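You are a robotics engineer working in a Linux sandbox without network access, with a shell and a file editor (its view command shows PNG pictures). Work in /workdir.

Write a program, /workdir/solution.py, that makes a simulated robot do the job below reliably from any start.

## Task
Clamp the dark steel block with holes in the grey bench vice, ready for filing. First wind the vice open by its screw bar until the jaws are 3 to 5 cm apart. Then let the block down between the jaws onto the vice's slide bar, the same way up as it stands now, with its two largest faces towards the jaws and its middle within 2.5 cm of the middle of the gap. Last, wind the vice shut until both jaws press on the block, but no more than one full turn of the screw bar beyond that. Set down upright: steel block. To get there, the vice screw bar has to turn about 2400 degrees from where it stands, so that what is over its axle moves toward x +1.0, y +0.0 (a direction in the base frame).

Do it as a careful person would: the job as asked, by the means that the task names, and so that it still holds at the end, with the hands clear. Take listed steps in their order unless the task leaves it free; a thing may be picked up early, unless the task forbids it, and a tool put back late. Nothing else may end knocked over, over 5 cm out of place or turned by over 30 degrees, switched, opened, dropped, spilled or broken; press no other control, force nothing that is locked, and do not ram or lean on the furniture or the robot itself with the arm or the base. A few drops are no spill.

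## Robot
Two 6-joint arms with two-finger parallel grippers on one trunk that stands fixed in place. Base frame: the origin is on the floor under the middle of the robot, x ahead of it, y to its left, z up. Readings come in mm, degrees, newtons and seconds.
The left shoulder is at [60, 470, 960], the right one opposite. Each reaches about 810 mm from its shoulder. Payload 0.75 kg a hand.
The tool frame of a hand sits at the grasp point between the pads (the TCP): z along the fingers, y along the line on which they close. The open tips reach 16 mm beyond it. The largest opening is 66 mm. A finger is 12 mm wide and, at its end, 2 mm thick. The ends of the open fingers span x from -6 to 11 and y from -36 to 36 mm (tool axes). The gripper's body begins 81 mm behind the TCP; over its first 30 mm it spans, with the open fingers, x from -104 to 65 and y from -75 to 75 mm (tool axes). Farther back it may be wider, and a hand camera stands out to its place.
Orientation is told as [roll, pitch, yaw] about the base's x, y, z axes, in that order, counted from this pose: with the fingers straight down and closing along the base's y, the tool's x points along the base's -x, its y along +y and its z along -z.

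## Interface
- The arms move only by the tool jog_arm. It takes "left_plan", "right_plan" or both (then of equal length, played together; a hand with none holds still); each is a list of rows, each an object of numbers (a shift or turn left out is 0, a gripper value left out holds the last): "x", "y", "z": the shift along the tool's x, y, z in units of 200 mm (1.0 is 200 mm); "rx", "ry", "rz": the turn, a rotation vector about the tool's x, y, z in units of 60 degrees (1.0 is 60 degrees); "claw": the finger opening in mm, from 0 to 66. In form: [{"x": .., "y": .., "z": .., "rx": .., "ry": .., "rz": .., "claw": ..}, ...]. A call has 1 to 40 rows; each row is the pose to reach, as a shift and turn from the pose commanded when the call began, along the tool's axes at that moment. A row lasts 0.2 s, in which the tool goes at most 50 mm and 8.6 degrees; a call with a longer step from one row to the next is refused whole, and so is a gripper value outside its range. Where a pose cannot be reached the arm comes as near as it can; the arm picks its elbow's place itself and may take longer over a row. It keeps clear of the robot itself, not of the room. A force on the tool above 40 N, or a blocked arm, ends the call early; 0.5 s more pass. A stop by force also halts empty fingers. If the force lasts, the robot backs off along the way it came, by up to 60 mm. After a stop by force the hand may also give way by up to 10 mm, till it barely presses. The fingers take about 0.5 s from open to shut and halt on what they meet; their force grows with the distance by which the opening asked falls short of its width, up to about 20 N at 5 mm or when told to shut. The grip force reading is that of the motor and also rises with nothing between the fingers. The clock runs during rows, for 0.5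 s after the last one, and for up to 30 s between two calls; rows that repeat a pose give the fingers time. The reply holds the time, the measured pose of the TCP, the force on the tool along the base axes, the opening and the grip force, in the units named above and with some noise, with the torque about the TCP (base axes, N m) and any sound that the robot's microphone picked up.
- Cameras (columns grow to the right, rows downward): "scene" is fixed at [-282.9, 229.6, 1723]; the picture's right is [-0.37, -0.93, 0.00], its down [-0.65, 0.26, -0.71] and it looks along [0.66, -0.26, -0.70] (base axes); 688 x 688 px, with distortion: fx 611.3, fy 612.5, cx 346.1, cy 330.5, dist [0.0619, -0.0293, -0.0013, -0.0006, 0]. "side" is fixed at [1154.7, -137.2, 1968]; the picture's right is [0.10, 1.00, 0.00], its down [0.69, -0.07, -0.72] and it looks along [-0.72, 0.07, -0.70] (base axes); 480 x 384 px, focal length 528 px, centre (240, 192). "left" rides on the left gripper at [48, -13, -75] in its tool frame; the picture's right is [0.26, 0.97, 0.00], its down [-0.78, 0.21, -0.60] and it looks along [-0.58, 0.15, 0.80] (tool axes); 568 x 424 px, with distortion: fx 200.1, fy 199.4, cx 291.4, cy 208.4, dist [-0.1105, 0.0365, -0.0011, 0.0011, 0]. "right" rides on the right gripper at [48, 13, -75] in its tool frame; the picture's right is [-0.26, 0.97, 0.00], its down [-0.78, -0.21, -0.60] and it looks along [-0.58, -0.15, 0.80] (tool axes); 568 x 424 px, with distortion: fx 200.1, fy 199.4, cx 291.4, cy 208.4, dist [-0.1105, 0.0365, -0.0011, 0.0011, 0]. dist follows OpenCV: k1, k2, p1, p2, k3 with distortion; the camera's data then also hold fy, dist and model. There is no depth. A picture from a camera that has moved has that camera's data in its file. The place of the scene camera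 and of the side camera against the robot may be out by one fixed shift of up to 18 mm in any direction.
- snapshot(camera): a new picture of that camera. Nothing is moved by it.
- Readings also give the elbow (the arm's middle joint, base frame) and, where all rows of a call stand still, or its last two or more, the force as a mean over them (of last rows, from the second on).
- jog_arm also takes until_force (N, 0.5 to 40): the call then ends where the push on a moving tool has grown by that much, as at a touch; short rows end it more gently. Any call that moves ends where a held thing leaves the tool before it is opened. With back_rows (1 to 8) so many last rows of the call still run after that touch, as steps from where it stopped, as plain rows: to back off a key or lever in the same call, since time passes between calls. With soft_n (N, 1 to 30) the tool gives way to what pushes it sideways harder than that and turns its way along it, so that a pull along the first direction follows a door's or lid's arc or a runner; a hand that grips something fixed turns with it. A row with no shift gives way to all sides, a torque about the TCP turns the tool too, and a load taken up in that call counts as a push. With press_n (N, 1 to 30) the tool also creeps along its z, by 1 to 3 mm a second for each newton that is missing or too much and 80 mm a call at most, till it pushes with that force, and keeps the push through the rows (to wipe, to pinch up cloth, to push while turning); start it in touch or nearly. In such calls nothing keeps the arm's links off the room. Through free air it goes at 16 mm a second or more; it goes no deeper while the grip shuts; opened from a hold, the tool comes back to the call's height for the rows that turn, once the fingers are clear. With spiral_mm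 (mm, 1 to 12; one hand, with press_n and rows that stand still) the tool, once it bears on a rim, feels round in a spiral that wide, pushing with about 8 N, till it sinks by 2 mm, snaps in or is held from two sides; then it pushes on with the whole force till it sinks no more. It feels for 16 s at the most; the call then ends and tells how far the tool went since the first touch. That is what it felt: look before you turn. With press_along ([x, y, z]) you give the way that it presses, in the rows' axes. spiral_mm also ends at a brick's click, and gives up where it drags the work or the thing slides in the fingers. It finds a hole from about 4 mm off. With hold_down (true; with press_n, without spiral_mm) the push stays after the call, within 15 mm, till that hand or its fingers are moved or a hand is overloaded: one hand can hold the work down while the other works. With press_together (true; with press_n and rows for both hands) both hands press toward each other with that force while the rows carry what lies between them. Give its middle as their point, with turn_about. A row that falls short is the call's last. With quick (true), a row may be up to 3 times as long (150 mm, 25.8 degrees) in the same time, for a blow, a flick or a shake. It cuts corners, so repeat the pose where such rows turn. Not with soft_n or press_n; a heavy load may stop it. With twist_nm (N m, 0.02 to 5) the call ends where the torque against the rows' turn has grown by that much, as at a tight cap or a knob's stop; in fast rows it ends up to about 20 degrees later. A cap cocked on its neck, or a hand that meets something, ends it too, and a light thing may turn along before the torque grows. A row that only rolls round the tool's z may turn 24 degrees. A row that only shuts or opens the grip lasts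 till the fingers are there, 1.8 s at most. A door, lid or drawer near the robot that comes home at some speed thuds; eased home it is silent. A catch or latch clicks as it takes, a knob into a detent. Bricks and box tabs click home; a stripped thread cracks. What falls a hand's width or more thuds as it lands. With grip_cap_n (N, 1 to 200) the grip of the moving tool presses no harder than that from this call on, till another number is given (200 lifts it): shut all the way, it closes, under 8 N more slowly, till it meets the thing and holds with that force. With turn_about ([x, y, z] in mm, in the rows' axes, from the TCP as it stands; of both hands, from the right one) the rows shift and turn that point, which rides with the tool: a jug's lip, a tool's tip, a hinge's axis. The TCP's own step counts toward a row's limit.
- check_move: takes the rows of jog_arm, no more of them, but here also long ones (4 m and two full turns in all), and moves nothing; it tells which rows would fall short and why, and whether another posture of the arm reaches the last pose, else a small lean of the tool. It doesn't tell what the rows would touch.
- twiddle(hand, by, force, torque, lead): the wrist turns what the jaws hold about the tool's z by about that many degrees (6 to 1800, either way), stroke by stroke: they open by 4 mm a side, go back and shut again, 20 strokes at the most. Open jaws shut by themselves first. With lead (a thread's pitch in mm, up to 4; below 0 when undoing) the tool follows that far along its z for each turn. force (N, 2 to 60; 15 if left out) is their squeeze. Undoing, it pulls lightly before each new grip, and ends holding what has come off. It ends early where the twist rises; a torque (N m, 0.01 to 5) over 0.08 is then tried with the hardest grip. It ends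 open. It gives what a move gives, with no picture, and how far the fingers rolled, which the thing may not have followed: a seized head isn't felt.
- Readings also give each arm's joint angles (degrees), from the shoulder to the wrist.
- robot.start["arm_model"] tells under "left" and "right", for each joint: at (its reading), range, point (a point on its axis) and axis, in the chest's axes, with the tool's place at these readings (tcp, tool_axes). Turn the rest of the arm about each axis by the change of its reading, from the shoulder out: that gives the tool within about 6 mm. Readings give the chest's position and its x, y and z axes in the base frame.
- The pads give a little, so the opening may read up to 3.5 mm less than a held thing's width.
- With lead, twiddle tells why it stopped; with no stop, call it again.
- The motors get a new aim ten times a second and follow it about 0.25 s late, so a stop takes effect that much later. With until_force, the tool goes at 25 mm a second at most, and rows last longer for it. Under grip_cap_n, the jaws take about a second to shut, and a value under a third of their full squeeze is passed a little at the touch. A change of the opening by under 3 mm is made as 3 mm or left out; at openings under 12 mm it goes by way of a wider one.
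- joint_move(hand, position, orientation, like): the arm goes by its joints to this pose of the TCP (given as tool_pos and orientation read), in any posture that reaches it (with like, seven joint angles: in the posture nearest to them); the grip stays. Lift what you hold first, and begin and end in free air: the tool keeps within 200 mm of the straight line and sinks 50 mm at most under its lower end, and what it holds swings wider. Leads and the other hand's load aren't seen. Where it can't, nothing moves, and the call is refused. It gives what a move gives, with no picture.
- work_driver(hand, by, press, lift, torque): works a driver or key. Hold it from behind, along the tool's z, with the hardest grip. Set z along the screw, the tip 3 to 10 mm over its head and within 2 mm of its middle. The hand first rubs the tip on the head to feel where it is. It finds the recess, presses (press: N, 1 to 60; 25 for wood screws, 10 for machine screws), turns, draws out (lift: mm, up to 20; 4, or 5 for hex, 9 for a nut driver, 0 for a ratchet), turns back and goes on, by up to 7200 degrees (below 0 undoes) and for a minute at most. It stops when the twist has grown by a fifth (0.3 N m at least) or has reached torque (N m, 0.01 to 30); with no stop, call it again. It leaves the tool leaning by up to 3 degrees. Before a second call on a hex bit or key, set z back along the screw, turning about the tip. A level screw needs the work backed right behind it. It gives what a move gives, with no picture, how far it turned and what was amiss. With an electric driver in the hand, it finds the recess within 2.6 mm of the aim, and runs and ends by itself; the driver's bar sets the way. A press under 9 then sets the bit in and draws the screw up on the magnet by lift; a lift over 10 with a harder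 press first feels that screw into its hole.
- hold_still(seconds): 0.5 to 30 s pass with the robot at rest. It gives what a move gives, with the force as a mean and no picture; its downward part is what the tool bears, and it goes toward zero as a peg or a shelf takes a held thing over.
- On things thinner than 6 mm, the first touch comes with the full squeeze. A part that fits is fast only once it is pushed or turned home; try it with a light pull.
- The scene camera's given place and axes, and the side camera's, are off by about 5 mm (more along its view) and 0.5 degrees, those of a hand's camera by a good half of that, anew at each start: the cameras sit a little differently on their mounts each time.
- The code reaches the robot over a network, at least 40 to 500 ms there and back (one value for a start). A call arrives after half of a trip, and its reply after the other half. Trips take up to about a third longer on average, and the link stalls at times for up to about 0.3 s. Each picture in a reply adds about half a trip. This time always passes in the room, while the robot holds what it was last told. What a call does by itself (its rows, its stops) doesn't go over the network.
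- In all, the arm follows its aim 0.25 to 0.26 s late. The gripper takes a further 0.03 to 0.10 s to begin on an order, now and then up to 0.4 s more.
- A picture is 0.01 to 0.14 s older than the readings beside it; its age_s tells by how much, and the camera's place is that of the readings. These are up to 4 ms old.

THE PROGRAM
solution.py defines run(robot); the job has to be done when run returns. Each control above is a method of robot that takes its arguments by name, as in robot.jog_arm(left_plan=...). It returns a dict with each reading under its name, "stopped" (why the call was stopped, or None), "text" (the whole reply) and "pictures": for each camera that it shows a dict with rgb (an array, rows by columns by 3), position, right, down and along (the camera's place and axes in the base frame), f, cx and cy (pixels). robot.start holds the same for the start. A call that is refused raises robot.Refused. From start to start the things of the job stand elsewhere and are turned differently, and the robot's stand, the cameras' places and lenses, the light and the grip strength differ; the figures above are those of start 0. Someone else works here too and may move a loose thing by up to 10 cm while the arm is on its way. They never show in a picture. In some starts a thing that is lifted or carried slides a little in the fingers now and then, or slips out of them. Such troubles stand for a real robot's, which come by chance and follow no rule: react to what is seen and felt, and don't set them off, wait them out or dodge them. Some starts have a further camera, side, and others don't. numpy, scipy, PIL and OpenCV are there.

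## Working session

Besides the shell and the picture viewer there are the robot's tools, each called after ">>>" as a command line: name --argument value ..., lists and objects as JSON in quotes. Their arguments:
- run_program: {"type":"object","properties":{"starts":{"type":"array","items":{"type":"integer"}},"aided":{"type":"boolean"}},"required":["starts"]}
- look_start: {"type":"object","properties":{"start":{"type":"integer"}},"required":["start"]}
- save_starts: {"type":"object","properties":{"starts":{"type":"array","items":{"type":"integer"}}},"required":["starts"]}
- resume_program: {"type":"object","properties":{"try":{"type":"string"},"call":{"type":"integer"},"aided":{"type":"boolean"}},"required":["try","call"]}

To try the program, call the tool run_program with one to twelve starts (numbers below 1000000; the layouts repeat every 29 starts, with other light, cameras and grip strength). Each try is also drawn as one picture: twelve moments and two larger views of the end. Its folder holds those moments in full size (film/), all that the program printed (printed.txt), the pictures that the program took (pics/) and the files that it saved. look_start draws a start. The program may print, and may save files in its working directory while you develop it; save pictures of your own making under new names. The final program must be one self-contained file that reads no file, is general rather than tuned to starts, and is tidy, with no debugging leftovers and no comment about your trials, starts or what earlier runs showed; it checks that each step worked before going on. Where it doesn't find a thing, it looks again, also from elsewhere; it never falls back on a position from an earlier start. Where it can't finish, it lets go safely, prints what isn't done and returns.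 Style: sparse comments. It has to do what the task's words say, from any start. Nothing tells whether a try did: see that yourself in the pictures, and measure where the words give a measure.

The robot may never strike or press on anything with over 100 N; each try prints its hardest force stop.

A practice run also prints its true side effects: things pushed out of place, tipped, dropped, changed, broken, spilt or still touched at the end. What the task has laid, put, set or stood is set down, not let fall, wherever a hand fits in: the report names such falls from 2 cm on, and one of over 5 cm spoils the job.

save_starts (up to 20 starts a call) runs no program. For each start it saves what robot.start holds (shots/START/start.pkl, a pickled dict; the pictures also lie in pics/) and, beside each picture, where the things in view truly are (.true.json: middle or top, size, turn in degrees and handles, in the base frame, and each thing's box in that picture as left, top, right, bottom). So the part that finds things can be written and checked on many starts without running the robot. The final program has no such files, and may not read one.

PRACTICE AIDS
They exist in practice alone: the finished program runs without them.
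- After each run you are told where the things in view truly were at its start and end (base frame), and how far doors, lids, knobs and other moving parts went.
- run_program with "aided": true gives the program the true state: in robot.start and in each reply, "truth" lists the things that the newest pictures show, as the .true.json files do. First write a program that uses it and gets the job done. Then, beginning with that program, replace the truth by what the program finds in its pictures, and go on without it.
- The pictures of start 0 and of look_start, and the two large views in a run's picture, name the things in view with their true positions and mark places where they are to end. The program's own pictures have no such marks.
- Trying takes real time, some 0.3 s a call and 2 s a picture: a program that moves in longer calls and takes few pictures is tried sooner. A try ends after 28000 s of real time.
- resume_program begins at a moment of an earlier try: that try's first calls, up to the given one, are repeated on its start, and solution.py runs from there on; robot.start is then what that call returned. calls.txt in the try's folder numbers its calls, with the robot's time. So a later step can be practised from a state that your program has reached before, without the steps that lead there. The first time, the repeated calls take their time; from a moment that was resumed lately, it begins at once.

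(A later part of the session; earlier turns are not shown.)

```bash
cd /workdir && ls && cat build.sh && cat job.py
```

```text
__pycache__
arm.py
ba.py
base.py
build.sh
cal.py
calb.py
calf.py
crop.py
dev.py
devwrap.py
ex1.py
ex2.py
ex3.py
job.py
kin.py
model.py
mont.py
par.json
pics
runs
shots
solution.py
start0
summ.py
t1.out
t1.py
t10.py
t2.py
t3.py
t4.py
t5.py
t6.py
t7.py
t8.py
t9.py
things.py
tri.py
v
vis.py
x1.py
x2.py
x3.py
x4.py
x5.py
x6.py
zoom.py
#!/bin/bash
cd /workdir
{ cat vis.py; for f in things.py arm.py job.py; do printf '\n\n'; sed '1,/^# ---$/d' $f; done; [ "$1" = final ] || cat devwrap.py; [ -n "$2" ] && cat $2; } > solution.py
python -m py_compile solution.py
from arm import *
# ---
OPEN_TRAVEL = 46
CLAMP_TRAVEL = BLOCK[1] - SHUT_GAP
HUB_GRIP, HUB_CLEAR = -79, -120
FACING = np.array([[0., 1, 0], [0, 0, 1], [1, 0, 0]])
ELBOW_UP = [35, 31, 0, 120, 121, 74, 25]
LOOKOUTS = (370, 330, 1140), (330, 160, 1140), (400, 480, 1140)
FINGER_TIP = np.array([5, 0, 14])
APPROACH_OPENING = 42


def level(pose):
    """The pose stood upright, heading away from the robot."""
    return rigid(pose[:3, 3], about(2, np.degrees(np.arctan(pose[1, 0] / pose[0, 0]))))


def raised(pose, height):
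    return rigid([0, 0, height]) @ pose


class Job:
    def __init__(self, robot):
        self.robot = robot
        self.left, self.right = Arm(robot, 'left'), Arm(robot, 'right')
        self.vice = {}
        self.travel = self.angle = 0.
        self.block = self.held = self.source = None

    # Looking

    def views(self):
        for place in (None, *LOOKOUTS):
            if place:
                self.left.move(rigid(place, DOWN), opening=66)
                yield self.left.look()
            for camera in ('scene', 'side'):
                if camera in self.robot.start['pictures']:
                    yield View(self.robot.snapshot(camera=camera)['pictures'][camera])

    def find(self, name, build, height, yaws, pitch, least):
        for view in self.views():
            state, quality = locate(view, build, height, yaws, pitch)
            if quality > least:
                return level(to_pose(state))
        raise Trouble(f'the {name} was not found')

    def find_vice(self):
        pose = self.find('vice', lambda: vice(self.travel, self.angle), WORKTOP + AXIS_HEIGHT, range(-24, 25, 8), 6, .48)
        self.vice = {self.left: pose, self.right: pose}

    def sight_vice(self, arm, mm, degrees, view=None, slack=.01):
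        """Updates the vice's pose as this arm knows it; gives the picture and the model's state."""
        for widen in (1, 1.5, 2.5):
            view = view or arm.look()
            prior = np.r_[to_state(self.vice[arm]), self.travel, self.angle]
            state, quality = search(view, vice, prior, spreads(mm * widen, degrees * widen, slack, 5), 3)
            if quality > .4:
                self.vice[arm] = to_pose(state)
                return view, state
            view = None
        raise Trouble('the vice is not where it was expected')

    def sight_bar(self, mm, degrees):
        view, state = self.sight_vice(self.right, mm, degrees)
        state[7] = bar_angle(view, state)
        state, quality = refine(view, vice, state, state, spreads(mm, degrees, .01, 5))
        if quality < .45:
            raise Trouble('the screw bar is not in sight')
        self.vice[self.right] = to_pose(state)
        self.turned(state[7] - self.angle)

    def sight_gap(self):
        """Looks down on the vice with the left hand and checks the counted travel of the jaw."""
        arm = self.left
        arm.move(arm.drawn_in(level(self.vice[arm]) @ rigid([-40, 10 - self.travel / 2, 170], about(1, -10) @ DOWN)), opening=66)
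        view, state = self.sight_vice(arm, 16, 3, slack=3)
        if abs(state[6] - self.travel) > 1.2:
            self.travel = state[6]
        return view

    def vice_solids(self):
        return posed(vice, np.r_[to_state(self.vice[self.left]), self.travel, self.angle])

    def fit_block(self, view, prior, mm, degrees):
        screens = view.screens
        view.screens = screens + self.vice_solids()
        state, quality = search(view, block, to_state(prior), spreads(mm, degrees), 6)
        view.screens = screens + posed(block, state)[:1]
        return to_pose(state), quality

    def sight_block(self, mm, degrees, least=.55):
        self.block, quality = self.fit_block(self.left.look(), self.block, mm, degrees)
        if quality < least:
            raise Trouble('the block is not where it was expected')

    def holding(self):
        return self.held is not None and abs(self.left.opening - BLOCK[1]) < 4

    def sight_held(self):
        """Finds the block in the fingers. It hangs plumb between them, so only its place and pitch count."""
        arm = self.left
        view = arm.look()
        pose, quality = self.fit_block(view, arm.pose @ self.held, [4, 2, 6], [3, 5, 2])
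        if quality < .45 or not self.holding():
            raise Trouble('the block is not in the hand')
        held = inv(arm.pose) @ pose
        pitch = np.degrees(np.arctan2(held[2, 0], -held[0, 0]))
        self.held = rigid(held[:3, 3], DOWN @ about(1, pitch))
        return view

    def seated(self, aside, degrees):
        """Whether the block stands on the slide bar, at most so far from the gap's middle and so much turned."""
        pose, quality = self.fit_block(self.sight_gap(), self.seat(), [8, 5, 3], [5, 3, 4])
        x, y, z = (inv(self.seat()) @ pose)[:3, 3]
        return quality > .55 and np.hypot(x, y) < aside and abs(z) < 5 and apart(self.seat(), pose)[1] < degrees

    # The screw

    def turned(self, degrees):
        self.angle += degrees
        self.travel += degrees * LEAD / 360

    def at_screw(self, y, roll, z=0):
        """A pose of the right hand on the screw's axis; with no roll its camera is on top."""
        return self.vice[self.right] @ rigid([0, y - self.travel, z], about(1, roll) @ FACING) @ rigid([-2, 0, 0])

    def roll_now(self):
        return np.degrees(to_state(inv(self.at_screw(0, 0)) @ self.right.pose)[5])

    def first_roll(self, way):
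        """The roll at which the fingers close across the bar with most of a half turn before them."""
        return way * ((way * (self.angle - 90) + 110) % 180 - 110)

    def face_screw(self):
        arm = self.right
        if apart(arm.pose, self.at_screw(-200, 0))[0] > 150:
            arm.swing(self.at_screw(-270, 0, 70), ELBOW_UP)
            self.sight_vice(arm, 20, 3.5)
        arm.move(self.at_screw(-160, 0, 15), opening=66)
        self.sight_bar(7, 1.5)

    def get_ready(self, way):
        arm, roll = self.right, self.first_roll(way)
        if abs(roll - self.roll_now()) > 10:
            arm.roll(roll - self.roll_now(), pace=22)
        if apart(arm.pose, self.at_screw(HUB_CLEAR, roll))[0] > 12:
            arm.move(self.at_screw(HUB_CLEAR, roll))
        self.sight_bar(3, 1)

    def stroke(self, degrees, **options):
        """Takes the bar by its middle, turns it by at most half a turn and lets go; tells if the bar stood fast."""
        arm, way, before = self.right, np.sign(degrees), self.angle
        roll = self.roll_now() + (self.angle - self.roll_now()) % 180 - 90
        if way * roll > 75 or abs(roll - self.roll_now()) > 20:
            self.get_ready(way)
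            roll = self.roll_now() + (self.angle - self.roll_now()) % 180 - 90
        arm.move(self.at_screw(HUB_CLEAR + 15, roll), self.at_screw(HUB_GRIP, roll))
        arm.settle(self.at_screw(HUB_GRIP, roll), [3.5, 5, 3.5])
        free = arm.pose
        arm.grip(0)
        if not 25 < arm.opening < 34:
            raise Trouble('the hand missed the screw bar')
        by, roll = way * min(abs(degrees), 100 - way * roll, 179), self.roll_now()
        arm.roll(by, -by * LEAD / 360, may_stop=True, **options)
        stopped, rolled = arm.stopped or '', self.roll_now() - roll
        self.turned(rolled)
        free = arm.pose if stopped else free @ rigid([0, 0, -by * LEAD / 360], about(2, by))
        arm.move(self.at_screw(HUB_CLEAR, self.roll_now()), opening=66, start=free)
        self.get_ready(way)
        return abs(self.angle - before) < 10 and ('torque' in stopped or abs(rolled) > 40)

    def wind_to(self, travel, **options):
        way, stuck = np.sign(travel - self.travel), 0
        self.get_ready(way)
        while way * (travel - self.travel) > .15:
            before = self.travel
            self.stroke((travel - self.travel) * 360 / LEAD, **options)
            stuck = stuck + 1 if way * (self.travel - before) < .08 else 0
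            if stuck == 2:
                raise Trouble('the screw bar does not turn')

    # The block

    def seat(self):
        return self.vice[self.left] @ rigid([0, -self.travel / 2, SLIDE_TOP + BLOCK[2] / 2])

    def grasps(self):
        """Grasps that reach both the block and the gap: deep ones first, each with no more slant than it needs."""
        for depth in (25, 20, 15):
            for back in (25, 55):
                places = self.seat() @ rigid([-back, 0, 78]), raised(self.seat(), 25), raised(self.block, 60)
                for slant in range(0, 40, 2):
                    rotation = about(1, -slant) @ DOWN
                    grasp = rigid([0, 0, BLOCK[2] / 2 - depth] - rotation @ FINGER_TIP, rotation)
                    if all(self.left.reaches(place @ grasp) for place in places):
                        yield grasp
                        break

    def plan_grasp(self):
        def room(grasp):
            pose = self.block @ grasp
            return min(clearance(hand_points(APPROACH_OPENING) @ pose[:3, :3].T + pose[:3, 3], self.vice_solids()), 5)
        grasp = max(self.grasps(), key=room, default=None)
        if grasp is None:
            raise Trouble('the block or the vice is out of reach')
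        return grasp

    def pick(self):
        arm = self.left
        height = self.vice[arm][2, 3] - AXIS_HEIGHT + BLOCK[2] / 2
        self.block = self.find('block', block, height, range(-90, 90, 10), 4, .62)
        arm.move(arm.drawn_in(raised(self.block @ self.plan_grasp(), 160)), opening=66)
        self.sight_block(18, 4, .62)
        for height, mm in ((70, 5), (36, 3)):
            grasp = self.plan_grasp()
            arm.move(raised(self.block @ grasp, height), opening=APPROACH_OPENING)
            self.sight_block(mm, 1.5)
        arm.settle(raised(self.block @ grasp, 36), [3, 2, 4])
        arm.move(self.block @ grasp, pace=10)
        self.sight_block(2, 1, .5)
        arm.settle(self.block @ grasp, [2, 1.5, 2])
        arm.grip(0)
        self.held, self.source = inv(arm.pose) @ self.block, self.block
        if not self.holding():
            raise Trouble('the hand missed the block')
        arm.move(raised(arm.pose, 25), pace=8)
        self.sight_held()

    def over_seat(self, height, y=0):
        return self.left.drawn_in(self.seat() @ rigid([0, y, height]) @ inv(self.held))

    def lowest(self):
        """How high over its seat the block hangs when the fingers are as deep between the jaws as they fit."""
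        tip = SLIDE_TOP + BLOCK[2] / 2 + (inv(self.held) @ np.r_[FINGER_TIP, 1])[2]
        return max(JAW_TOP - 15 + 11 * self.held[2, 0] - tip, 0)

    def carry(self):
        arm = self.left
        high = self.over_seat(95, 45)
        arm.move(arm.drawn_in(raised(arm.pose, high[2, 3] - arm.pose[2, 3])), high)
        self.sight_vice(arm, 8, 2, self.sight_held())
        for above, within in ((None, [4, 3, 5]), (15, [3, 1.5, 3]), (0, [3, 1.5, 2])):
            goal = self.over_seat(78 if above is None else self.lowest() + above)
            arm.move(goal, pace=10)
            arm.settle(goal, within)
            self.sight_vice(arm, 3, 1, self.sight_held())

    def let_down(self):
        """The fingers do not fit far enough between the jaws, so they ease their grip and let the block sink."""
        arm = self.left
        x, y, above = (inv(self.seat()) @ arm.pose @ self.held)[:3, 3]
        if np.hypot(x, y) > 12 or above > self.lowest() + 8:
            raise Trouble('the block does not go down between the jaws')
        clear, high = raised(arm.pose, 25), self.over_seat(self.lowest() + 55)
        self.held = None
        arm.grip(0, force=1)
        for _ in range(10):
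            arm.wait(15)
            midway = self.seat() @ rigid([x, y, above / 2])
            pose, quality = self.fit_block(arm.look(), midway, [3, 2, 2 + above / 3], [2, 3, 2])
            if quality > .5:
                before, above = above, (inv(self.seat()) @ pose)[2, 3]
                if above < 3 or before - above < .7:
                    break
        for slack in (.5, 4):
            arm.grip(BLOCK[1] + slack, force=1)
        arm.move(clear, high, pace=6)

    def put_back(self):
        arm = self.left
        home = self.source @ inv(self.held)
        if apart(arm.pose, home)[0] > 60:
            height = self.over_seat(95)[2, 3]
            arm.move(*(arm.drawn_in(raised(pose, height - pose[2, 3])) for pose in (arm.pose, home)), pace=15)
        arm.move(raised(home, 20))
        arm.settle(raised(home, 20), 3)
        arm.move(raised(home, -3), pace=4, may_stop=True)

    # The steps

    def stand_clear(self):
        left, right = self.left, self.right
        if self.holding():
            self.put_back()
        self.held = None
        if self.vice:
            height = self.vice[left][2, 3] + 170 - left.pose[2, 3]
            if height > 15:
                left.move(raised(left.pose, 25), left.drawn_in(raised(left.pose, max(height, 25))), pace=12,
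                          opening=min(max(left.opening + 4, BLOCK[1] + 4), 66), may_stop=True)
            if apart(right.pose, self.at_screw(HUB_GRIP, 0))[0] < 90:
                right.move(self.at_screw(-190, self.roll_now()), opening=66, may_stop=True)

    def open_vice(self):
        self.find_vice()
        self.sight_gap()
        self.face_screw()
        self.wind_to(OPEN_TRAVEL)
        self.sight_gap()
        if abs(self.travel - OPEN_TRAVEL) > .7:
            raise Trouble(f'the jaws are {self.travel + SHUT_GAP:.0f} mm apart')

    def load_vice(self):
        if self.source is not None and self.seated(20, 30):
            return
        self.pick()
        self.carry()
        self.let_down()
        if not self.seated(20, 30):
            raise Trouble('the block does not stand on the slide bar')

    def clamp(self):
        self.face_screw()
        self.wind_to(CLAMP_TRAVEL + .6, twist_nm=1.)
        for _ in range(6):
            if self.travel > CLAMP_TRAVEL - 2 and self.stroke(-90, pace=5, twist_nm=.9):
                break
        else:
            raise Trouble('the jaws do not press on the block')
        if not self.seated(24, 8) or abs(self.travel - CLAMP_TRAVEL) > 1.5:
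            raise Trouble('the block is not square between the jaws')


def attempt(job, step, times):
    for _ in range(times):
        try:
            step()
            return True
        except (Trouble, job.robot.Refused) as trouble:
            print(f'Trouble: {trouble}')
            try:
                job.stand_clear()
            except (Trouble, job.robot.Refused) as trouble:
                print(f'Trouble in letting go: {trouble}')
    return False


def run(robot):
    job = Job(robot)
    steps = [('wind the vice open', job.open_vice, 5),
             ('set the block between the jaws', job.load_vice, 6),
             ('wind the vice shut on the block', job.clamp, 5),
             ('take the hands clear', job.stand_clear, 2)]
    for k, (_, step, times) in enumerate(steps):
        if not attempt(job, step, times):
            print('Not done:', '; '.join(name for name, _, _ in steps[k:]))
            return
    print('The block is clamped in the vice.')
```

```bash
cd /workdir && cat arm.py && cat things.py
```

```text
from things import *
# ---
DOWN = np.diag([-1., 1, -1])
PLAY = np.radians([.18, 1., .42, .18, .2, .22])


class Trouble(Exception):
    pass


class Arm:
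    """One arm with its camera. Poses are those of its readings, and so is all that its camera finds."""

    def __init__(self, robot, side):
        self.robot, self.side = robot, side
        start, model = robot.start, robot.start['arm_model'][side]
        chest = rigid(start['chest position'], np.array(start['chest axes']).T)
        self.real = np.any(model['axis'], axis=1)
        self.axes = unit(np.array(model['axis'])[self.real]) @ chest[:3, :3].T
        self.pivots = np.array(model['point'])[self.real] @ chest[:3, :3].T + chest[:3, 3]
        self.home = np.radians(model['at'])[self.real]
        self.rest = chest @ rigid(model['tcp'], np.array(model['tool_axes']).T)
        self.note(start)
        self.aim, self.lean = self.pose, np.zeros(6)
        view = View(start['pictures'][side])
        self.camera = inv(self.pose) @ rigid(view.eye, view.axes)
        view.eye, view.axes = self.camera[:3, 3], self.camera[:3, :3]
        offset, quality = search(view, lambda: finger_edges(self.opening), np.zeros(6), spreads(2, .3), 2)
        self.mount = offset[:3] * (quality > .6)

    def note(self, reply):
        def read(name):
            return np.array(reply[f'{self.side}_{name}'], float)
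        self.pose = rigid(read('tool_pos'), Rot.from_euler('xyz', read('orientation'), degrees=True).as_matrix() @ DOWN)
        self.joints = np.radians(read('joint angles'))[self.real]
        self.opening, self.squeeze, self.torque = float(read('opening')), float(read('grasp_force')), read('torque')
        self.stopped = reply['stopped']

    def forward(self, joints):
        """The tool's pose at these joint angles, and how it moves with each."""
        chain, axes, pivots = np.eye(4), [], []
        for axis, pivot, rotation in zip(self.axes, self.pivots, turn(self.axes * (joints - self.home)[:, None])):
            axes.append(chain[:3, :3] @ axis)
            pivots.append(chain[:3, :3] @ pivot + chain[:3, 3])
            chain = chain @ rigid(pivot - rotation @ pivot, rotation)
        pose = chain @ self.rest
        return pose, np.c_[np.cross(axes, pose[:3, 3] - pivots), axes].T

    def solve(self, goal, joints):
        for _ in range(40):
            pose, jacobian = self.forward(joints)
            miss = np.r_[goal[:3, 3] - pose[:3, 3], Rot.from_matrix(goal[:3, :3] @ pose[:3, :3].T).as_rotvec()]
            step = np.linalg.lstsq(jacobian, miss, rcond=None)[0]
            joints = joints + step / max(1, abs(step).max() / .2)
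            if abs(step).max() < 1e-5:
                return joints
        raise Trouble(f'the {self.side} arm cannot reach its next place')

    def reaches(self, pose, margin=16):
        shoulder, elbow, wrist = self.pivots[[1, 2, 4]]
        there = (pose @ inv(self.rest) @ np.r_[wrist, 1])[:3]
        return norm(there - shoulder) < norm(elbow - shoulder) + norm(wrist - elbow) - margin

    def drawn_in(self, pose):
        """The pose, brought towards the robot as far as is needed to reach it."""
        for back in range(0, 200, 5):
            if self.reaches(rigid([-back, 0, 0]) @ pose):
                break
        return rigid([-back, 0, 0]) @ pose

    def send(self, aims, opening=None, may_stop=False, **options):
        shortfalls = 0
        while aims:
            rows = []
            for aim in aims[:40]:
                step = to_state(inv(self.aim) @ aim) / np.repeat([200, np.radians(60)], 3)
                rows.append(dict(zip(('x', 'y', 'z', 'rx', 'ry', 'rz'), step.tolist())))
                if opening is not None:
                    rows[-1]['claw'] = float(opening)
            reply = self.robot.jog_arm(**{f'{self.side}_plan': rows}, **options)
            self.note(reply)
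            if self.stopped:
                self.aim, self.lean = self.pose, np.zeros(6)
                if may_stop:
                    return
                raise Trouble(self.stopped)
            short = re.search(r'out of reach\D*(\d+)', reply['text'])
            done = int(short[1]) if short else len(rows)
            self.aim, aims = aims[done - 1], aims[done:]
            if short:
                aims = [self.pose @ inv(self.aim) @ aim for aim in aims]
                self.aim, shortfalls = self.pose, shortfalls + 1
            if shortfalls > 2:
                raise Trouble(f'the {self.side} arm falls short of its next place')

    def move(self, *goals, pace=25, opening=None, start=None, may_stop=False):
        """Goes straight through the goals; each joint's aim leads it by the play that friction gives it."""
        pose = self.pose if start is None else start
        joints = self.solve(pose, self.joints)
        aim, aims = self.solve(self.aim, joints), [] if opening is None else [self.aim]
        for goal in goals:
            count = int((apart(pose, goal) / [pace, 5]).max()) + 1
            for share in np.arange(1, count + 1) / count:
                step = self.solve(pose @ to_pose(to_state(inv(pose) @ goal) * share), joints) - joints
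                lean = np.clip(self.lean + 8 * step, -PLAY, PLAY)
                change = step + lean - self.lean
                parts = int((apart(self.forward(aim)[0], self.forward(aim + change)[0]) / [45, 8]).max()) + 1
                aims += [self.forward(aim + change * (k + 1) / parts)[0] for k in range(parts)]
                joints, aim, self.lean = joints + step, aim + change, lean
            pose = goal
        self.send(aims + aims[-1:], opening, may_stop)
        if not may_stop and apart(self.pose, pose)[0] > 35:
            raise Trouble(f'the {self.side} hand did not get to its place')

    def settle(self, goal, within):
        """Corrects till the tool is within so many mm of the goal along each of its axes."""
        stuck = 0
        for _ in range(4):
            before = self.pose
            if (abs(to_state(inv(goal) @ before)) < spreads(within, 1.2)).all():
                return
            self.move(goal, pace=10)
            stuck += apart(self.pose, goal)[0] > 5 + apart(self.pose, before)[0] / 2
            if stuck == 2:
                break
        if stuck == 2 or apart(self.pose, goal)[0] > 12:
            raise Trouble(f'the {self.side} hand is held off its place')

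    def swing(self, goal, like):
        angles = Rot.from_matrix(goal[:3, :3] @ DOWN).as_euler('xyz', degrees=True)
        before = self.joints
        self.note(self.robot.joint_move(hand=self.side, position=goal[:3, 3].tolist(), orientation=angles.tolist(), like=like))
        self.aim, self.lean = self.pose if self.stopped else goal, np.sign(self.joints - before) * PLAY

    def roll(self, degrees, advance=0, pace=15, **options):
        count = int(abs(degrees) / pace) + 1
        self.lean[5] = np.sign(degrees * self.forward(self.joints)[1][3:, 5] @ self.pose[:3, 2]) * PLAY[5]
        aims = [self.aim @ rigid([0, 0, advance * k / count], about(2, degrees * k / count)) for k in range(1, count + 1)]
        for part in [aims] if abs(degrees) < 179.5 else [aims[:count // 2], aims[count // 2:]]:
            self.send(part, **options)

    def grip(self, opening, force=200):
        self.send([self.aim] * 3, opening, may_stop=True, grip_cap_n=force)

    def wait(self, seconds):
        self.note(self.robot.hold_still(seconds=seconds))

    def look(self):
        view = View(self.robot.snapshot(camera=self.side)['pictures'][self.side])
        self.pose = rigid(view.eye, view.axes) @ inv(self.camera)
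        view.eye = view.eye - self.pose[:3, :3] @ self.mount
        view.screens = [s.moved(self.pose[:3, 3], self.pose[:3, :3]) for s in finger_screens(self.opening)]
        return view
from vis import *
# ---
WORK_AREA = 260, 740, -80, 640
WORKTOP = 880
BLOCK = np.array([76.2, 25.4, 50.8])
AXIS_HEIGHT = 46
JAW_TOP = 77.7
SLIDE_TOP = 15.3
SHUT_GAP = 2.4
LEAD = 6


def vice(travel=0, angle=0):
    """The bench vice: x along the jaws, y along the screw to the fixed jaw, the origin on the screw between the shut jaws."""
    arc = circle(19.8, 12)[:4]
    foot = np.vstack([arc + [65.4, 101.7], arc[::-1] * [-1, 1] + [-65.4, 101.7],
                      -arc + [-65.4, 11.2], arc[::-1] * [1, -1] + [65.4, 11.2]])
    fixed = [Prism(foot, 2, -AXIS_HEIGHT, -34.7),
             Prism(rect(10.5, 115.4, -36, 22), 0, -38.4, 38.4),
             Prism([(10.5, 21), (62.1, 21), (37.5, JAW_TOP), (10.5, JAW_TOP)], 0, -38.4, 38.4),
             Prism(rect(7.7, 26.5, 51.1, JAW_TOP), 0, -71.3, 71.3),
             Prism(rect(1.5, 7.7, 54.1, JAW_TOP), 0, -71.6, 71.6, 1),
             *(Prism(circle(8.3, 12, x, 91.5), 2, -34.7, -25.2, 1) for x in (-67.3, 67.3))]
    moving = [Prism([(-9.1, -16.1), (-9.1, 46.2), (-42.2, 46.2), (-56.3, 23), (-56.3, -16.1)], 0, -36.9, 36.9),
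              Prism([(-9.1, 45), (-9.1, JAW_TOP), (-34.5, JAW_TOP), (-42.2, 45)], 0, -36.9, 36.9),
              Prism(rect(-25.7, -7.5, 51.1, JAW_TOP), 0, -71.3, 71.3),
              Prism(rect(-7.5, -1.5, 54.1, JAW_TOP), 0, -71.6, 71.6, 1),
              Prism(rect(-10, 110, -18.3, SLIDE_TOP), 0, -21.4, 21.4, 1),
              Prism(circle(13.9), 1, -87.2, -56.3, 1)]
    return fixed + [s.moved([0, -travel, 0]) for s in moving] + screw_bar(travel, angle)


def screw_bar(travel, angle):
    bar = [Prism(circle(4.5, 12), 0, -72.1, 72.1, 1),
           Prism(circle(5.7, 12), 0, 72.1, 79.7, 1),
           Prism(circle(5.7, 12), 0, -79.7, -72.1, 1)]
    return [s.moved([0, -75.1 - travel, 0], about(1, angle)) for s in bar]


def block():
    """The steel block about its middle, with its holes."""
    (x, y, z), ring = BLOCK / 2, circle(4.5, 8)
    columns, rows = np.arange(-2, 3) * 14.3, np.arange(-1, 2) * 15.9
    holes = [np.insert(ring + (c, 0), 2, s * z, axis=1) for c in columns for s in (-1, 1)]
    holes += [np.insert(ring + (c, r), 1, s * y, axis=1) for c in columns for r in rows for s in (-1, 1)]
    holes += [np.insert(ring + (0, r), 0, s * x, axis=1) for r in rows for s in (-1, 1)]
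    i = np.arange(8 * len(holes))
    return [Prism(rect(-x, x, -y, y), 2, -z, z), Wire(np.vstack(holes), np.c_[i, i - i % 8 + (i + 1) % 8])]


def finger_edges(opening):
    corners = np.array([[9.4, -.9, 14.3], [.2, -1.4, 12.3], [17.7, 19.4, -29.4],
                        [-17.5, 3.5, -37.1], [3, .6, -5.4], [-8.8, 3.8, -38.3]]) + [0, opening / 2, 0]
    return [Wire(corners * [1, s, 1], [(0, 1), (0, 2), (1, 3), (4, 5)]) for s in (-1, 1)]


def finger_screens(opening):
    """Rather more than the fingers fill, in the tool's frame."""
    screens = []
    for side in (-1, 1):
        finger = Prism([(-3, 21), (-3, -70), (50, -70), (45, -25), (5, 21)], 0, -14, 12)
        finger.corners[finger.corners[:, 2] < 0, 0] *= 1.5
        screens.append(finger.moved([0, opening / 2, 0]).moved(rotation=np.diag([1, side, 1])))
    return screens


def hand_points(opening):
    """Points on the outer corners of the fingers, their rail and the camera, in the tool's frame."""
    ridges = [np.linspace((11, 2, 15), (22, 19, -25), 8), np.linspace((22, 19, -25), (32, 24, -46), 4),
              np.linspace((0, 2, 15), (-14, 21, -30), 8), np.linspace((-14, 21, -30), (-27, 24, -52), 4)]
    half = np.vstack([np.vstack(ridges) + [0, opening / 2, 0], (24, 78, -81), (-24, 78, -81), (60, 24, -66)])
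    return np.vstack([half, half * [1, -1, 1]])


def clearance(points, solids):
    return min((points @ normals.T - offsets).max(1).min() for normals, offsets in (s.planes() for s in solids))


def sweep(view, build, height, yaws, pitch, keep=2):
    """Tries a model upright all over the work area; gives the likeliest states that lie apart."""
    tile = np.arange(-60, 60, pitch) + pitch / 2
    shifts = np.array([(x, y, 0) for x in tile for y in tile])
    marks, states = [], []
    for x in range(WORK_AREA[0] + 60, WORK_AREA[1], 120):
        for y in range(WORK_AREA[2] + 60, WORK_AREA[3], 120):
            for yaw in np.radians(yaws):
                state = np.array([x, y, height, 0, 0, yaw])
                parts = posed(build, state)
                points, along = edge_points(corners_of(parts), visible_edges(parts, view.eye, 3 / view.focal[0]))
                if len(points) > 15:
                    marks.append(view.match(points + shifts[:, None], view.normals(points, along), 1.5))
                    states.append(state + np.c_[shifts, 0 * shifts])
    if not marks:
        return []
    states = np.vstack(states)[np.argsort(-np.concatenate(marks))]
    best = []
    while len(best) < keep and len(states):
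        best.append(states[0])
        states = states[np.linalg.norm(states[:, :3] - states[0, :3], axis=1) > 25]
    return best


def locate(view, build, height, yaws, pitch):
    """The best place for a model anywhere on the bench within the arms' reach, and its quality."""
    spread = spreads([2 * pitch, 2 * pitch, 3 * pitch], [2, 2, 5])
    found = [search(view, build, state, spread, 3) for state in sweep(view, build, height, yaws, pitch)]
    return max(found, key=lambda f: f[1], default=(None, 0))


def bar_angle(view, state):
    """The angle, within a quarter turn of the state's, at which the screw bar shows best."""
    screens = view.screens + posed(vice, state)[:-3]

    def score(angle):
        parts = posed(screw_bar, np.r_[state[:7], angle])
        points, along = edge_points(corners_of(parts), visible_edges(parts, view.eye, 5 / view.focal[0], screens))
        return view.match(points, view.normals(points, along), 1.5) * len(points) ** .5 if len(points) else 0
    return max(state[7] + np.arange(-90, 90, 2.5), key=score)
```

```bash
cd /workdir && cat vis.py && cat devwrap.py
```

```text
import re

import cv2
import numpy as np
from numpy.linalg import inv, norm
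from scipy.spatial.transform import Rotation as Rot


def unit(v):
    v = np.asarray(v, float)
    return v / np.maximum(norm(v, axis=-1, keepdims=True), 1e-9)


def turn(vector):
    return Rot.from_rotvec(vector).as_matrix()


def about(axis, degrees):
    return turn(np.eye(3)[axis] * np.radians(degrees))


def rigid(position=(0, 0, 0), rotation=np.eye(3)):
    pose = np.eye(4)
    pose[:3, :3], pose[:3, 3] = rotation, position
    return pose


def to_pose(state):
    return rigid(state[:3], turn(state[3:6]))


def to_state(pose):
    return np.r_[pose[:3, 3], Rot.from_matrix(pose[:3, :3]).as_rotvec()]


def apart(a, b):
    """Distance in mm and angle in degrees between two poses."""
    step = to_state(inv(a) @ b)
    return np.array([norm(step[:3]), np.degrees(norm(step[3:]))])


class Prism:
    """A convex outline drawn out along one axis; its edges are looked for in the pictures."""

    def __init__(self, outline, axis, low, high, finish=0):
        outline = np.array(outline, float)
        self.corners = np.vstack([np.insert(outline, axis, end, axis=1) for end in (low, high)])
        self.finish = finish

    def moved(self, shift=(0, 0, 0), rotation=np.eye(3)):
        self.corners = self.corners @ rotation.T + shift
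        return self

    def edges(self):
        n = len(self.corners) // 2
        i = np.arange(n)
        return np.c_[np.r_[i, i + n, i], np.r_[(i + 1) % n, (i + 1) % n + n, i + n]]

    def planes(self):
        low, high = np.split(self.corners, 2)
        normals = np.vstack([np.cross(np.roll(low, -1, 0) - low, high - low),
                             np.cross(low[1] - low[0], low[2] - low[0]),
                             np.cross(high[1] - high[0], high[2] - high[0])])
        points = np.vstack([low, low[0], high[0]])
        normals = unit(normals) * np.sign(((points - self.corners.mean(0)) * normals).sum(1))[:, None]
        return normals, (normals * points).sum(1)


class Wire(Prism):
    """Lines that show wherever nothing lies before them."""

    def __init__(self, corners, pairs):
        self.corners, self.pairs = np.array(corners, float), np.array(pairs)

    def edges(self):
        return self.pairs


def rect(a0, a1, b0, b1):
    return [(a0, b0), (a1, b0), (a1, b1), (a0, b1)]


def circle(radius, sides=16, a=0, b=0):
    t = np.arange(sides) * 2 * np.pi / sides
    return np.c_[a + radius * np.cos(t), b + radius * np.sin(t)]


def cast(solids, eye, rays):
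    """Distance, normal and finish of the first surface that each ray meets."""
    depth, normal, finish = np.full(len(rays), np.inf), np.zeros((len(rays), 3)), np.full(len(rays), -1)
    for solid in solids:
        normals, offsets = solid.planes()
        slope = rays @ normals.T
        t = (offsets - normals @ eye) / np.where(abs(slope) < 1e-9, 1e-9, slope)
        entry = np.where(slope <= -1e-9, t, -np.inf)
        near, far = entry.max(1), np.where(slope > -1e-9, t, np.inf).min(1)
        hit = (near < far) & (near > 0) & (near < depth)
        depth[hit], normal[hit], finish[hit] = near[hit], normals[entry[hit].argmax(1)], solid.finish
    return depth, normal, finish


def visible_edges(parts, eye, spacing, screens=()):
    """Points on the edges that show from the eye, as two corner numbers and a share of the way."""
    corners = corners_of(parts)
    starts = np.cumsum([0] + [len(s.corners) for s in parts])
    pairs = np.vstack([s.edges() + k for s, k in zip(parts, starts)])
    drawn = np.repeat([isinstance(s, Wire) for s in parts], [len(s.edges()) for s in parts])
    a, b = unit(corners[pairs[:, 0]] - eye), unit(corners[pairs[:, 1]] - eye)
    counts = np.round(norm(a - b, axis=1) / spacing).astype(int)
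    pairs, drawn = np.repeat(pairs, counts, axis=0), np.repeat(drawn, counts)
    share = (np.arange(len(pairs)) - np.repeat(np.cumsum(counts) - counts, counts) + .5) / np.repeat(counts, counts)
    points, along = edge_points(corners, (pairs, share))
    rays, reach = unit(points - eye), norm(points - eye, axis=1)
    aside = unit(np.cross(rays, along)) * (.25 / reach)[:, None]
    solids = [s for s in parts if not isinstance(s, Wire)]
    (d1, n1, f1), (d2, n2, f2) = (cast(solids, eye, unit(rays + s * aside)) for s in (1, -1))
    creased = (f1 != f2) | ((n1 * n2).sum(1) < .8) | (np.maximum(d1, d2) > reach + 8)
    keep = np.where(drawn, np.minimum(d1, d2) > reach - 1, creased & (abs(np.minimum(d1, d2) - reach) < 2.5))
    keep &= cast(screens, eye, rays)[0] > reach
    return pairs[keep], share[keep]


def edge_points(corners, samples):
    pairs, share = samples
    a, b = corners[pairs[:, 0]], corners[pairs[:, 1]]
    return a + (b - a) * share[:, None], unit(b - a)


class View:
    def __init__(self, picture):
        self.rgb = picture['rgb']
        self.eye = np.array(picture['position'], float)
        u, _, vt = np.linalg.svd(np.array([picture['right'], picture['down'], picture['along']], float).T)
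        self.axes = u @ vt
        self.focal = np.array([picture['f'], picture.get('fy', picture['f'])])
        self.centre = np.array([picture['cx'], picture['cy']])
        self.dist = np.array(picture.get('dist', np.zeros(5)), float)
        self.size = np.array(self.rgb.shape[1::-1])
        self.tone = cv2.GaussianBlur(np.log(self.rgb.astype(np.float32) + 25), (0, 0), .7)
        mix = np.array([[.5, .6, .5], [1.4, 0, -1.4], [-.7, 1.4, -.7]], np.float32)
        gx, gy = (cv2.Scharr(self.tone @ mix.T, -1, *d, scale=1 / 32) for d in ((1, 0), (0, 1)))
        self.tensor = np.dstack([(gx * gx - gy * gy).sum(2), 2 * (gx * gy).sum(2)])
        self.maps, self.screens = {}, []

    def project(self, points):
        c = (points - self.eye) @ self.axes
        z = np.maximum(c[..., 2], 1)
        x, y = c[..., 0] / z, c[..., 1] / z
        k1, k2, p1, p2, k3 = self.dist
        r = np.minimum(x * x + y * y, 4)
        gain = 1 + r * (k1 + r * (k2 + r * k3))
        u = x * gain + 2 * p1 * x * y + p2 * (r + 2 * x * x)
        v = y * gain + p1 * (r + 2 * y * y) + 2 * p2 * x * y
        return np.stack([u, v], -1) * self.focal + self.centre

    def inside(self, pixels, margin=2):
        return ((pixels > margin) & (pixels < self.size - 1 - margin)).all(-1)

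    def normals(self, points, along):
        t = unit(self.project(points + along) - self.project(points))
        return np.stack([-t[..., 1], t[..., 0]], -1)

    @staticmethod
    def read(image, pixels):
        flat = pixels.reshape(pixels.shape[0], -1, 2).astype(np.float32)
        return cv2.remap(image, flat, None, cv2.INTER_LINEAR).reshape(pixels.shape[:-1] + image.shape[2:])

    @staticmethod
    def strength(tensor, normals):
        nx, ny = normals[..., 0], normals[..., 1]
        e = np.sqrt(np.maximum(2 * (tensor[..., 0] * (nx * nx - ny * ny) + tensor[..., 1] * 2 * nx * ny)
                               - norm(tensor, axis=-1), 0))
        return e

    def edge_maps(self, slack):
        """For twelve directions: how much of an edge lies within the slack of each pixel."""
        if slack not in self.maps:
            layers = []
            for a in np.arange(12) * np.pi / 12:
                e = self.strength(self.tensor, np.array([np.cos(a), np.sin(a)], np.float32))
                e = e * e / (e * e + .04 ** 2)
                wide = cv2.GaussianBlur(e, (0, 0), slack)
                layers.append(np.sqrt(wide * min(slack, 3)) - .5 * np.sqrt(cv2.GaussianBlur(e, (0, 0), 3 * slack + 3) * min(slack, 3)))
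            self.maps[slack] = np.array(layers)
        return self.maps[slack]

    def match(self, points, normals, slack):
        """Mean edge score of each set of points."""
        pixels = self.project(points)
        u, v = np.moveaxis(np.clip(np.rint(pixels), 0, self.size - 1).astype(int), -1, 0)
        layer = np.rint(np.arctan2(normals[..., 1], normals[..., 0]) * 12 / np.pi).astype(int) % 12
        return (self.edge_maps(slack)[layer, v, u] * self.inside(pixels)).mean(-1)

    def nearest_edges(self, pixels, normals, reach):
        """How far along its normal each pixel lies from the likeliest edge, and how clear that edge is."""
        steps = np.arange(-reach - 1, reach + 1.01, .5)
        line = pixels[:, None] + steps[:, None] * normals[:, None]
        tangents = normals[:, None, ::-1] * [1, -1]
        e = self.strength(sum(self.read(self.tensor, line + k * tangents) for k in (-1.2, 0, 1.2)) / 3, normals[:, None])
        e = cv2.GaussianBlur(e, (3, 1), 0)
        before, here, after = e[:, :-2], e[:, 1:-1], e[:, 2:]
        clear = here ** 2 / (here ** 2 + .025 ** 2) * ((here >= before) & (here > after))
        best = (clear * here ** .3 * np.exp(-(steps[1:-1] / reach) ** 2)).argmax(1)
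        before, here, after, clear = (q[np.arange(len(e)), best] for q in (before, here, after, clear))
        shift = steps[1:-1][best] + np.clip(.25 * (before - after) / np.minimum(before - 2 * here + after, -1e-9), -.5, .5)
        return shift, clear * self.inside(pixels)


def posed(build, state):
    """A model at a state: position, rotation vector, then the model's own variables."""
    return [s.moved(state[:3], turn(state[3:6])) for s in build(*state[6:])]


def corners_of(solids):
    return np.vstack([s.corners for s in solids])


def spreads(mm, degrees, *more):
    return np.r_[np.broadcast_to(mm, 3), np.radians(np.broadcast_to(degrees, 3)), more]


def outline(view, build, state, pixels):
    """Visible edge points, their directions, and how the points move with each variable."""
    solids = posed(build, state)
    samples = visible_edges(solids, view.eye, pixels / view.focal[0], view.screens)
    points, along = edge_points(corners_of(solids), samples)
    keep = view.inside(view.project(points), -30)
    samples = samples[0][keep], samples[1][keep]
    points, along = points[keep], along[keep]
    slopes = [np.tile(e, (len(points), 1)) for e in np.eye(3)]
    for e in np.eye(len(state))[3:] * 1e-3:
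        slopes.append((edge_points(corners_of(posed(build, state + e)), samples)[0] - points) * 1e3)
    return points, along, np.array(slopes)


def refine(view, build, state, prior, spread, reaches=(5, 3, 2)):
    """Pulls the model's edges onto the picture's; gives the state and the share of edges found."""
    for reach in reaches:
        start, along, slopes = outline(view, build, state, 3)
        if len(start) < 15:
            return state, 0.
        pixels, normals = view.project(start), view.normals(start, along)
        small = np.minimum(spread, [.1] * 3 + [1e-3] * 3 + [1e-2] * (len(state) - 6))
        jacobian = ((view.project(start + slopes * small[:, None, None]) - pixels) * normals).sum(-1).T / small
        step = np.zeros(len(state))
        for _ in range(3):
            moved = jacobian @ step
            shift, clear = view.nearest_edges(pixels + moved[:, None] * normals, normals, reach)
            for _ in range(4):
                miss = moved + shift - jacobian @ step
                weight = clear / (1 + (miss / (.3 * reach)) ** 2) * .5
                step = np.linalg.solve(jacobian.T @ (jacobian * weight[:, None]) + np.diag(spread ** -2.),
                                       jacobian.T @ (weight * (moved + shift)) + (prior - state) / spread ** 2)
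        state = state + step
    seen = view.inside(pixels)
    return state, (clear * np.exp(-(miss / 1.2) ** 2)).sum() / max(seen.sum(), .6 * len(seen))


def search(view, build, prior, spread, tries=4):
    """Random search round the prior, narrowing in on the best few states, each then refined."""
    points, along, slopes = outline(view, build, prior, 5)
    if len(points) < 15:
        return prior, 0.
    normals, random = view.normals(points, along), np.random.default_rng(0)
    slopes = slopes.reshape(len(prior), -1)

    def score(steps, slack):
        moved = points + (steps @ slopes).reshape(len(steps), -1, 3)
        return view.match(moved, normals, slack) - .002 * ((steps / spread) ** 2).sum(1)

    steps = random.normal(size=(4000, len(prior))) * spread
    steps[:, 3:] *= .5
    steps = steps[np.argsort(-score(steps, 3))[:24]]
    for slack, scale in ((3, .3), (3, .2), (1.5, .15), (1.5, .1), (1.5, .06)):
        near = steps[:, None] + random.normal(size=(len(steps), 60, len(prior))) * spread * scale
        near[:, 0] = steps
        marks = score(near.reshape(-1, len(prior)), slack).reshape(len(steps), -1)
        steps = near[np.arange(len(steps)), marks.argmax(1)][np.argsort(-marks.max(1))]
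    found = [refine(view, build, prior + step, prior, spread) for step in steps[:tries]]
    return max(found, key=lambda f: f[1])


# ---- development only
import pickle, time
_LOG = []
def _draw(v, S, size=440):
    sm = visible_edges(S, v.eye, 2 / v.focal[0], v.screens); P, T = edge_points(corners_of(S), sm); uv = v.project(P); uv = uv[v.inside(uv)]
    if len(uv) < 3: return v.rgb.copy()
    lo = np.maximum(uv.min(0) - 25, 0).astype(int); hi = np.minimum(uv.max(0) + 25, v.size).astype(int)
    k = size / max(hi - lo)
    im = cv2.resize(v.rgb[lo[1]:hi[1], lo[0]:hi[0]], None, fx=k, fy=k, interpolation=cv2.INTER_CUBIC)
    for u in (uv - lo + .5) * k: cv2.circle(im, (int(u[0]), int(u[1])), 1 if k > 2.5 else 0, (255, 0, 0), -1)
    return im
_f = open('trace.txt', 'w'); _g = open('texts.txt', 'w'); _n = [0]
import warnings; warnings.simplefilter('ignore')
def _r(a, d=1): return ' '.join(f'{x:.{d}f}' for x in np.ravel(a))
def _t(*a): print(*a, file=_f, flush=True)
_search = search
def search(view, build, prior, spread, *a, **k):
    x, q = _search(view, build, prior, spread, *a, **k)
    _n[0] += 1
    _t(f'  fit{_n[0]:03d} {build.__name__} q={q:.2f} at', _r(x[:3]), '|', _r(np.degrees(x[3:6])), '|', _r(x[6:]), ' d', _r(x[:3] - prior[:3]), '|', _r(np.degrees(x[3:6] - prior[3:6])), '|', _r(x[6:] - prior[6:]))
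    cv2.imwrite(f'fit{_n[0]:03d}.jpg', _draw(view, posed(build, x))[..., ::-1])
    return x, q
_move = Arm.move
def _mv(self, *g, **k):
    r = _move(self, *g, **k)
    e = to_state(inv(g[-1]) @ self.pose)
    _t('     miss(tool)', _r(e[:3]), '|', _r(np.degrees(e[3:])))
    return r
Arm.move = _mv
class _Spy:
    def __init__(s, r): s.r = r; s.start = r.start; s.Refused = r.Refused; s.n = 0
    def __getattr__(s, name):
        def call(**k):
            r = getattr(s.r, name)(**k); s.n += 1
            if name != 'snapshot': print(s.n, name, {a: b if not a.endswith('plan') else [[round(x, 3) for x in w.values()] for w in b] for a, b in k.items()}, '\n', r['text'], file=_g, flush=True)
            h = 'left' if 'left_plan' in k or k.get('hand') == 'left' or name == 'hold_still' else 'right'
            if name == 'snapshot':
                _t(s.n, 'snap', k['camera'], [(t['name'][:10], t.get('now', (t['centre'], t.get('yaw'), t.get('tilt')))) for t in r.get('truth', []) if t['name'][:4] in ('vice', 'stee')] or '')
            elif h + '_tool_pos' in r:
                _t(s.n, name[:5], h[0], len(k.get(h + '_plan', [])), f"t{r['time_s']:.0f}", _r(r[h + '_tool_pos']), '|', _r(r[h + '_orientation']), '| F', _r(r[h + '_force'], 0), '| T', _r(r[h + '_torque'], 2), '| o', r[h + '_opening'], r[h + '_grasp_force'], (r['stopped'] or '')[:110], ' '.join(l for l in r['text'].splitlines() if 'sound' in l.lower() or 'heard' in l.lower()))
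            return r
        return call
for _name, _fn in list(vars(Job).items()):
    if callable(_fn) and _name not in ('__init__', 'at_screw', 'seat', 'sight_vice', 'roll_now', 'first_roll', 'turned', 'holding', 'over_seat', 'views', 'lowest', 'grasps', 'vice_solids'):
        def _w(fn, name):
            def w(self, *a, **k):
                name != 'fit_block' and _t('>', name, *[round(x, 1) for x in a if isinstance(x, (int, float))])
                r = fn(self, *a, **k)
                if name == 'sight_held':
                    _t('     held', _r(self.held[:3, 3]), '|', _r(Rot.from_matrix(DOWN @ self.held[:3, :3]).as_rotvec(degrees=True)))
                if name == 'sight_bar': _t(f'     bar {self.angle:.1f} travel {self.travel:.2f}')
                if name == 'seated': print('seated', r, f'travel {self.travel:.2f}')
                if name == 'fit_block':
                    e = to_state(inv(self.seat()) @ r[0])
                    if norm(e[:3]) < 60: _t('     fit-seat', _r(e[:3]), '|', _r(np.degrees(e[3:])))
                if name == 'plan_grasp': _t('     slant', _r(np.degrees(np.arcsin(r[0, 2]))), 'depth', _r(BLOCK[2] / 2 - (r @ np.r_[FINGER_TIP, 1])[2]), 'room', _r(clearance(hand_points(42) @ (self.block @ r)[:3, :3].T + (self.block @ r)[:3, 3], self.vice_solids())))
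                return r
            return w
        setattr(Job, _name, _w(_fn, _name))
_sv = Job.sight_vice
def _sv2(self, arm, *a, **k):
    r = _sv(self, arm, *a, **k)
    if arm is self.left and getattr(self, 'held', None) is not None:
        e = to_state(inv(self.seat()) @ arm.pose @ self.held); _t('     block-seat', _r(e[:3]), '|', _r(np.degrees(e[3:])))
    return r
Job.sight_vice = _sv2
_print = print
def print(*a, **k):
    _print(*a, **k)
    if not k: _t('!!', *a)
_run = run
def run(robot):
    t = time.time()
    try: _run(_Spy(robot))
    finally: print('real', round(time.time() - t), 'cpu', round(time.process_time()))
```

```bash
cd /workdir && ls runs | tail -20; ls runs/018* | head -30; cat t5.py
```

```text
013_start2
013_start20
013_start5
013_start7
014_start20
015_start16
016_start2
017_start2
018_start19
018_start30
018_start32
018_start33
018_start35
018_start37
018_start38
018_start39
018_start40
018_start41
018_start42
018_start7
runs/018_start19:
calls.txt
film
film.png
fit001.jpg
fit002.jpg
fit003.jpg
fit004.jpg
fit005.jpg
fit006.jpg
fit007.jpg
fit008.jpg
fit009.jpg
fit010.jpg
fit011.jpg
fit012.jpg
fit013.jpg
fit014.jpg
fit015.jpg
fit016.jpg
fit017.jpg
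fit018.jpg
fit019.jpg
fit020.jpg
fit021.jpg
fit022.jpg
fit023.jpg
fit024.jpg
fit025.jpg
fit026.jpg
import pickle
from job import *
class R: pass
r = R(); r.start = pickle.load(open('shots/16/start.pkl', 'rb'))
arm = Arm(r, 'left')
for vx, vy in ((454, 39), (454, 90), (404, 39), (354,39)):
  print(vx, vy)
  for depth in (25,):
    P = np.array([0, 0, BLOCK[2] / 2 - depth])
    for slant in range(0, 44, 4):
        rot = about(1, -slant) @ DOWN
        g = rigid(P - rot @ [5, 0, 14], rot)
        seat = rigid([vx, vy - 23.2, 929 + 40.7])
        out = []
        for y, h in ((45, 95), (0, 95), (0, 78), (0, 40), (0, 25)):
            p = seat @ rigid([0, y, h]) @ g
            out.append(round(p[0, 3] - arm.drawn_in(p)[0, 3]))
        print('  ', depth, slant, out)
```

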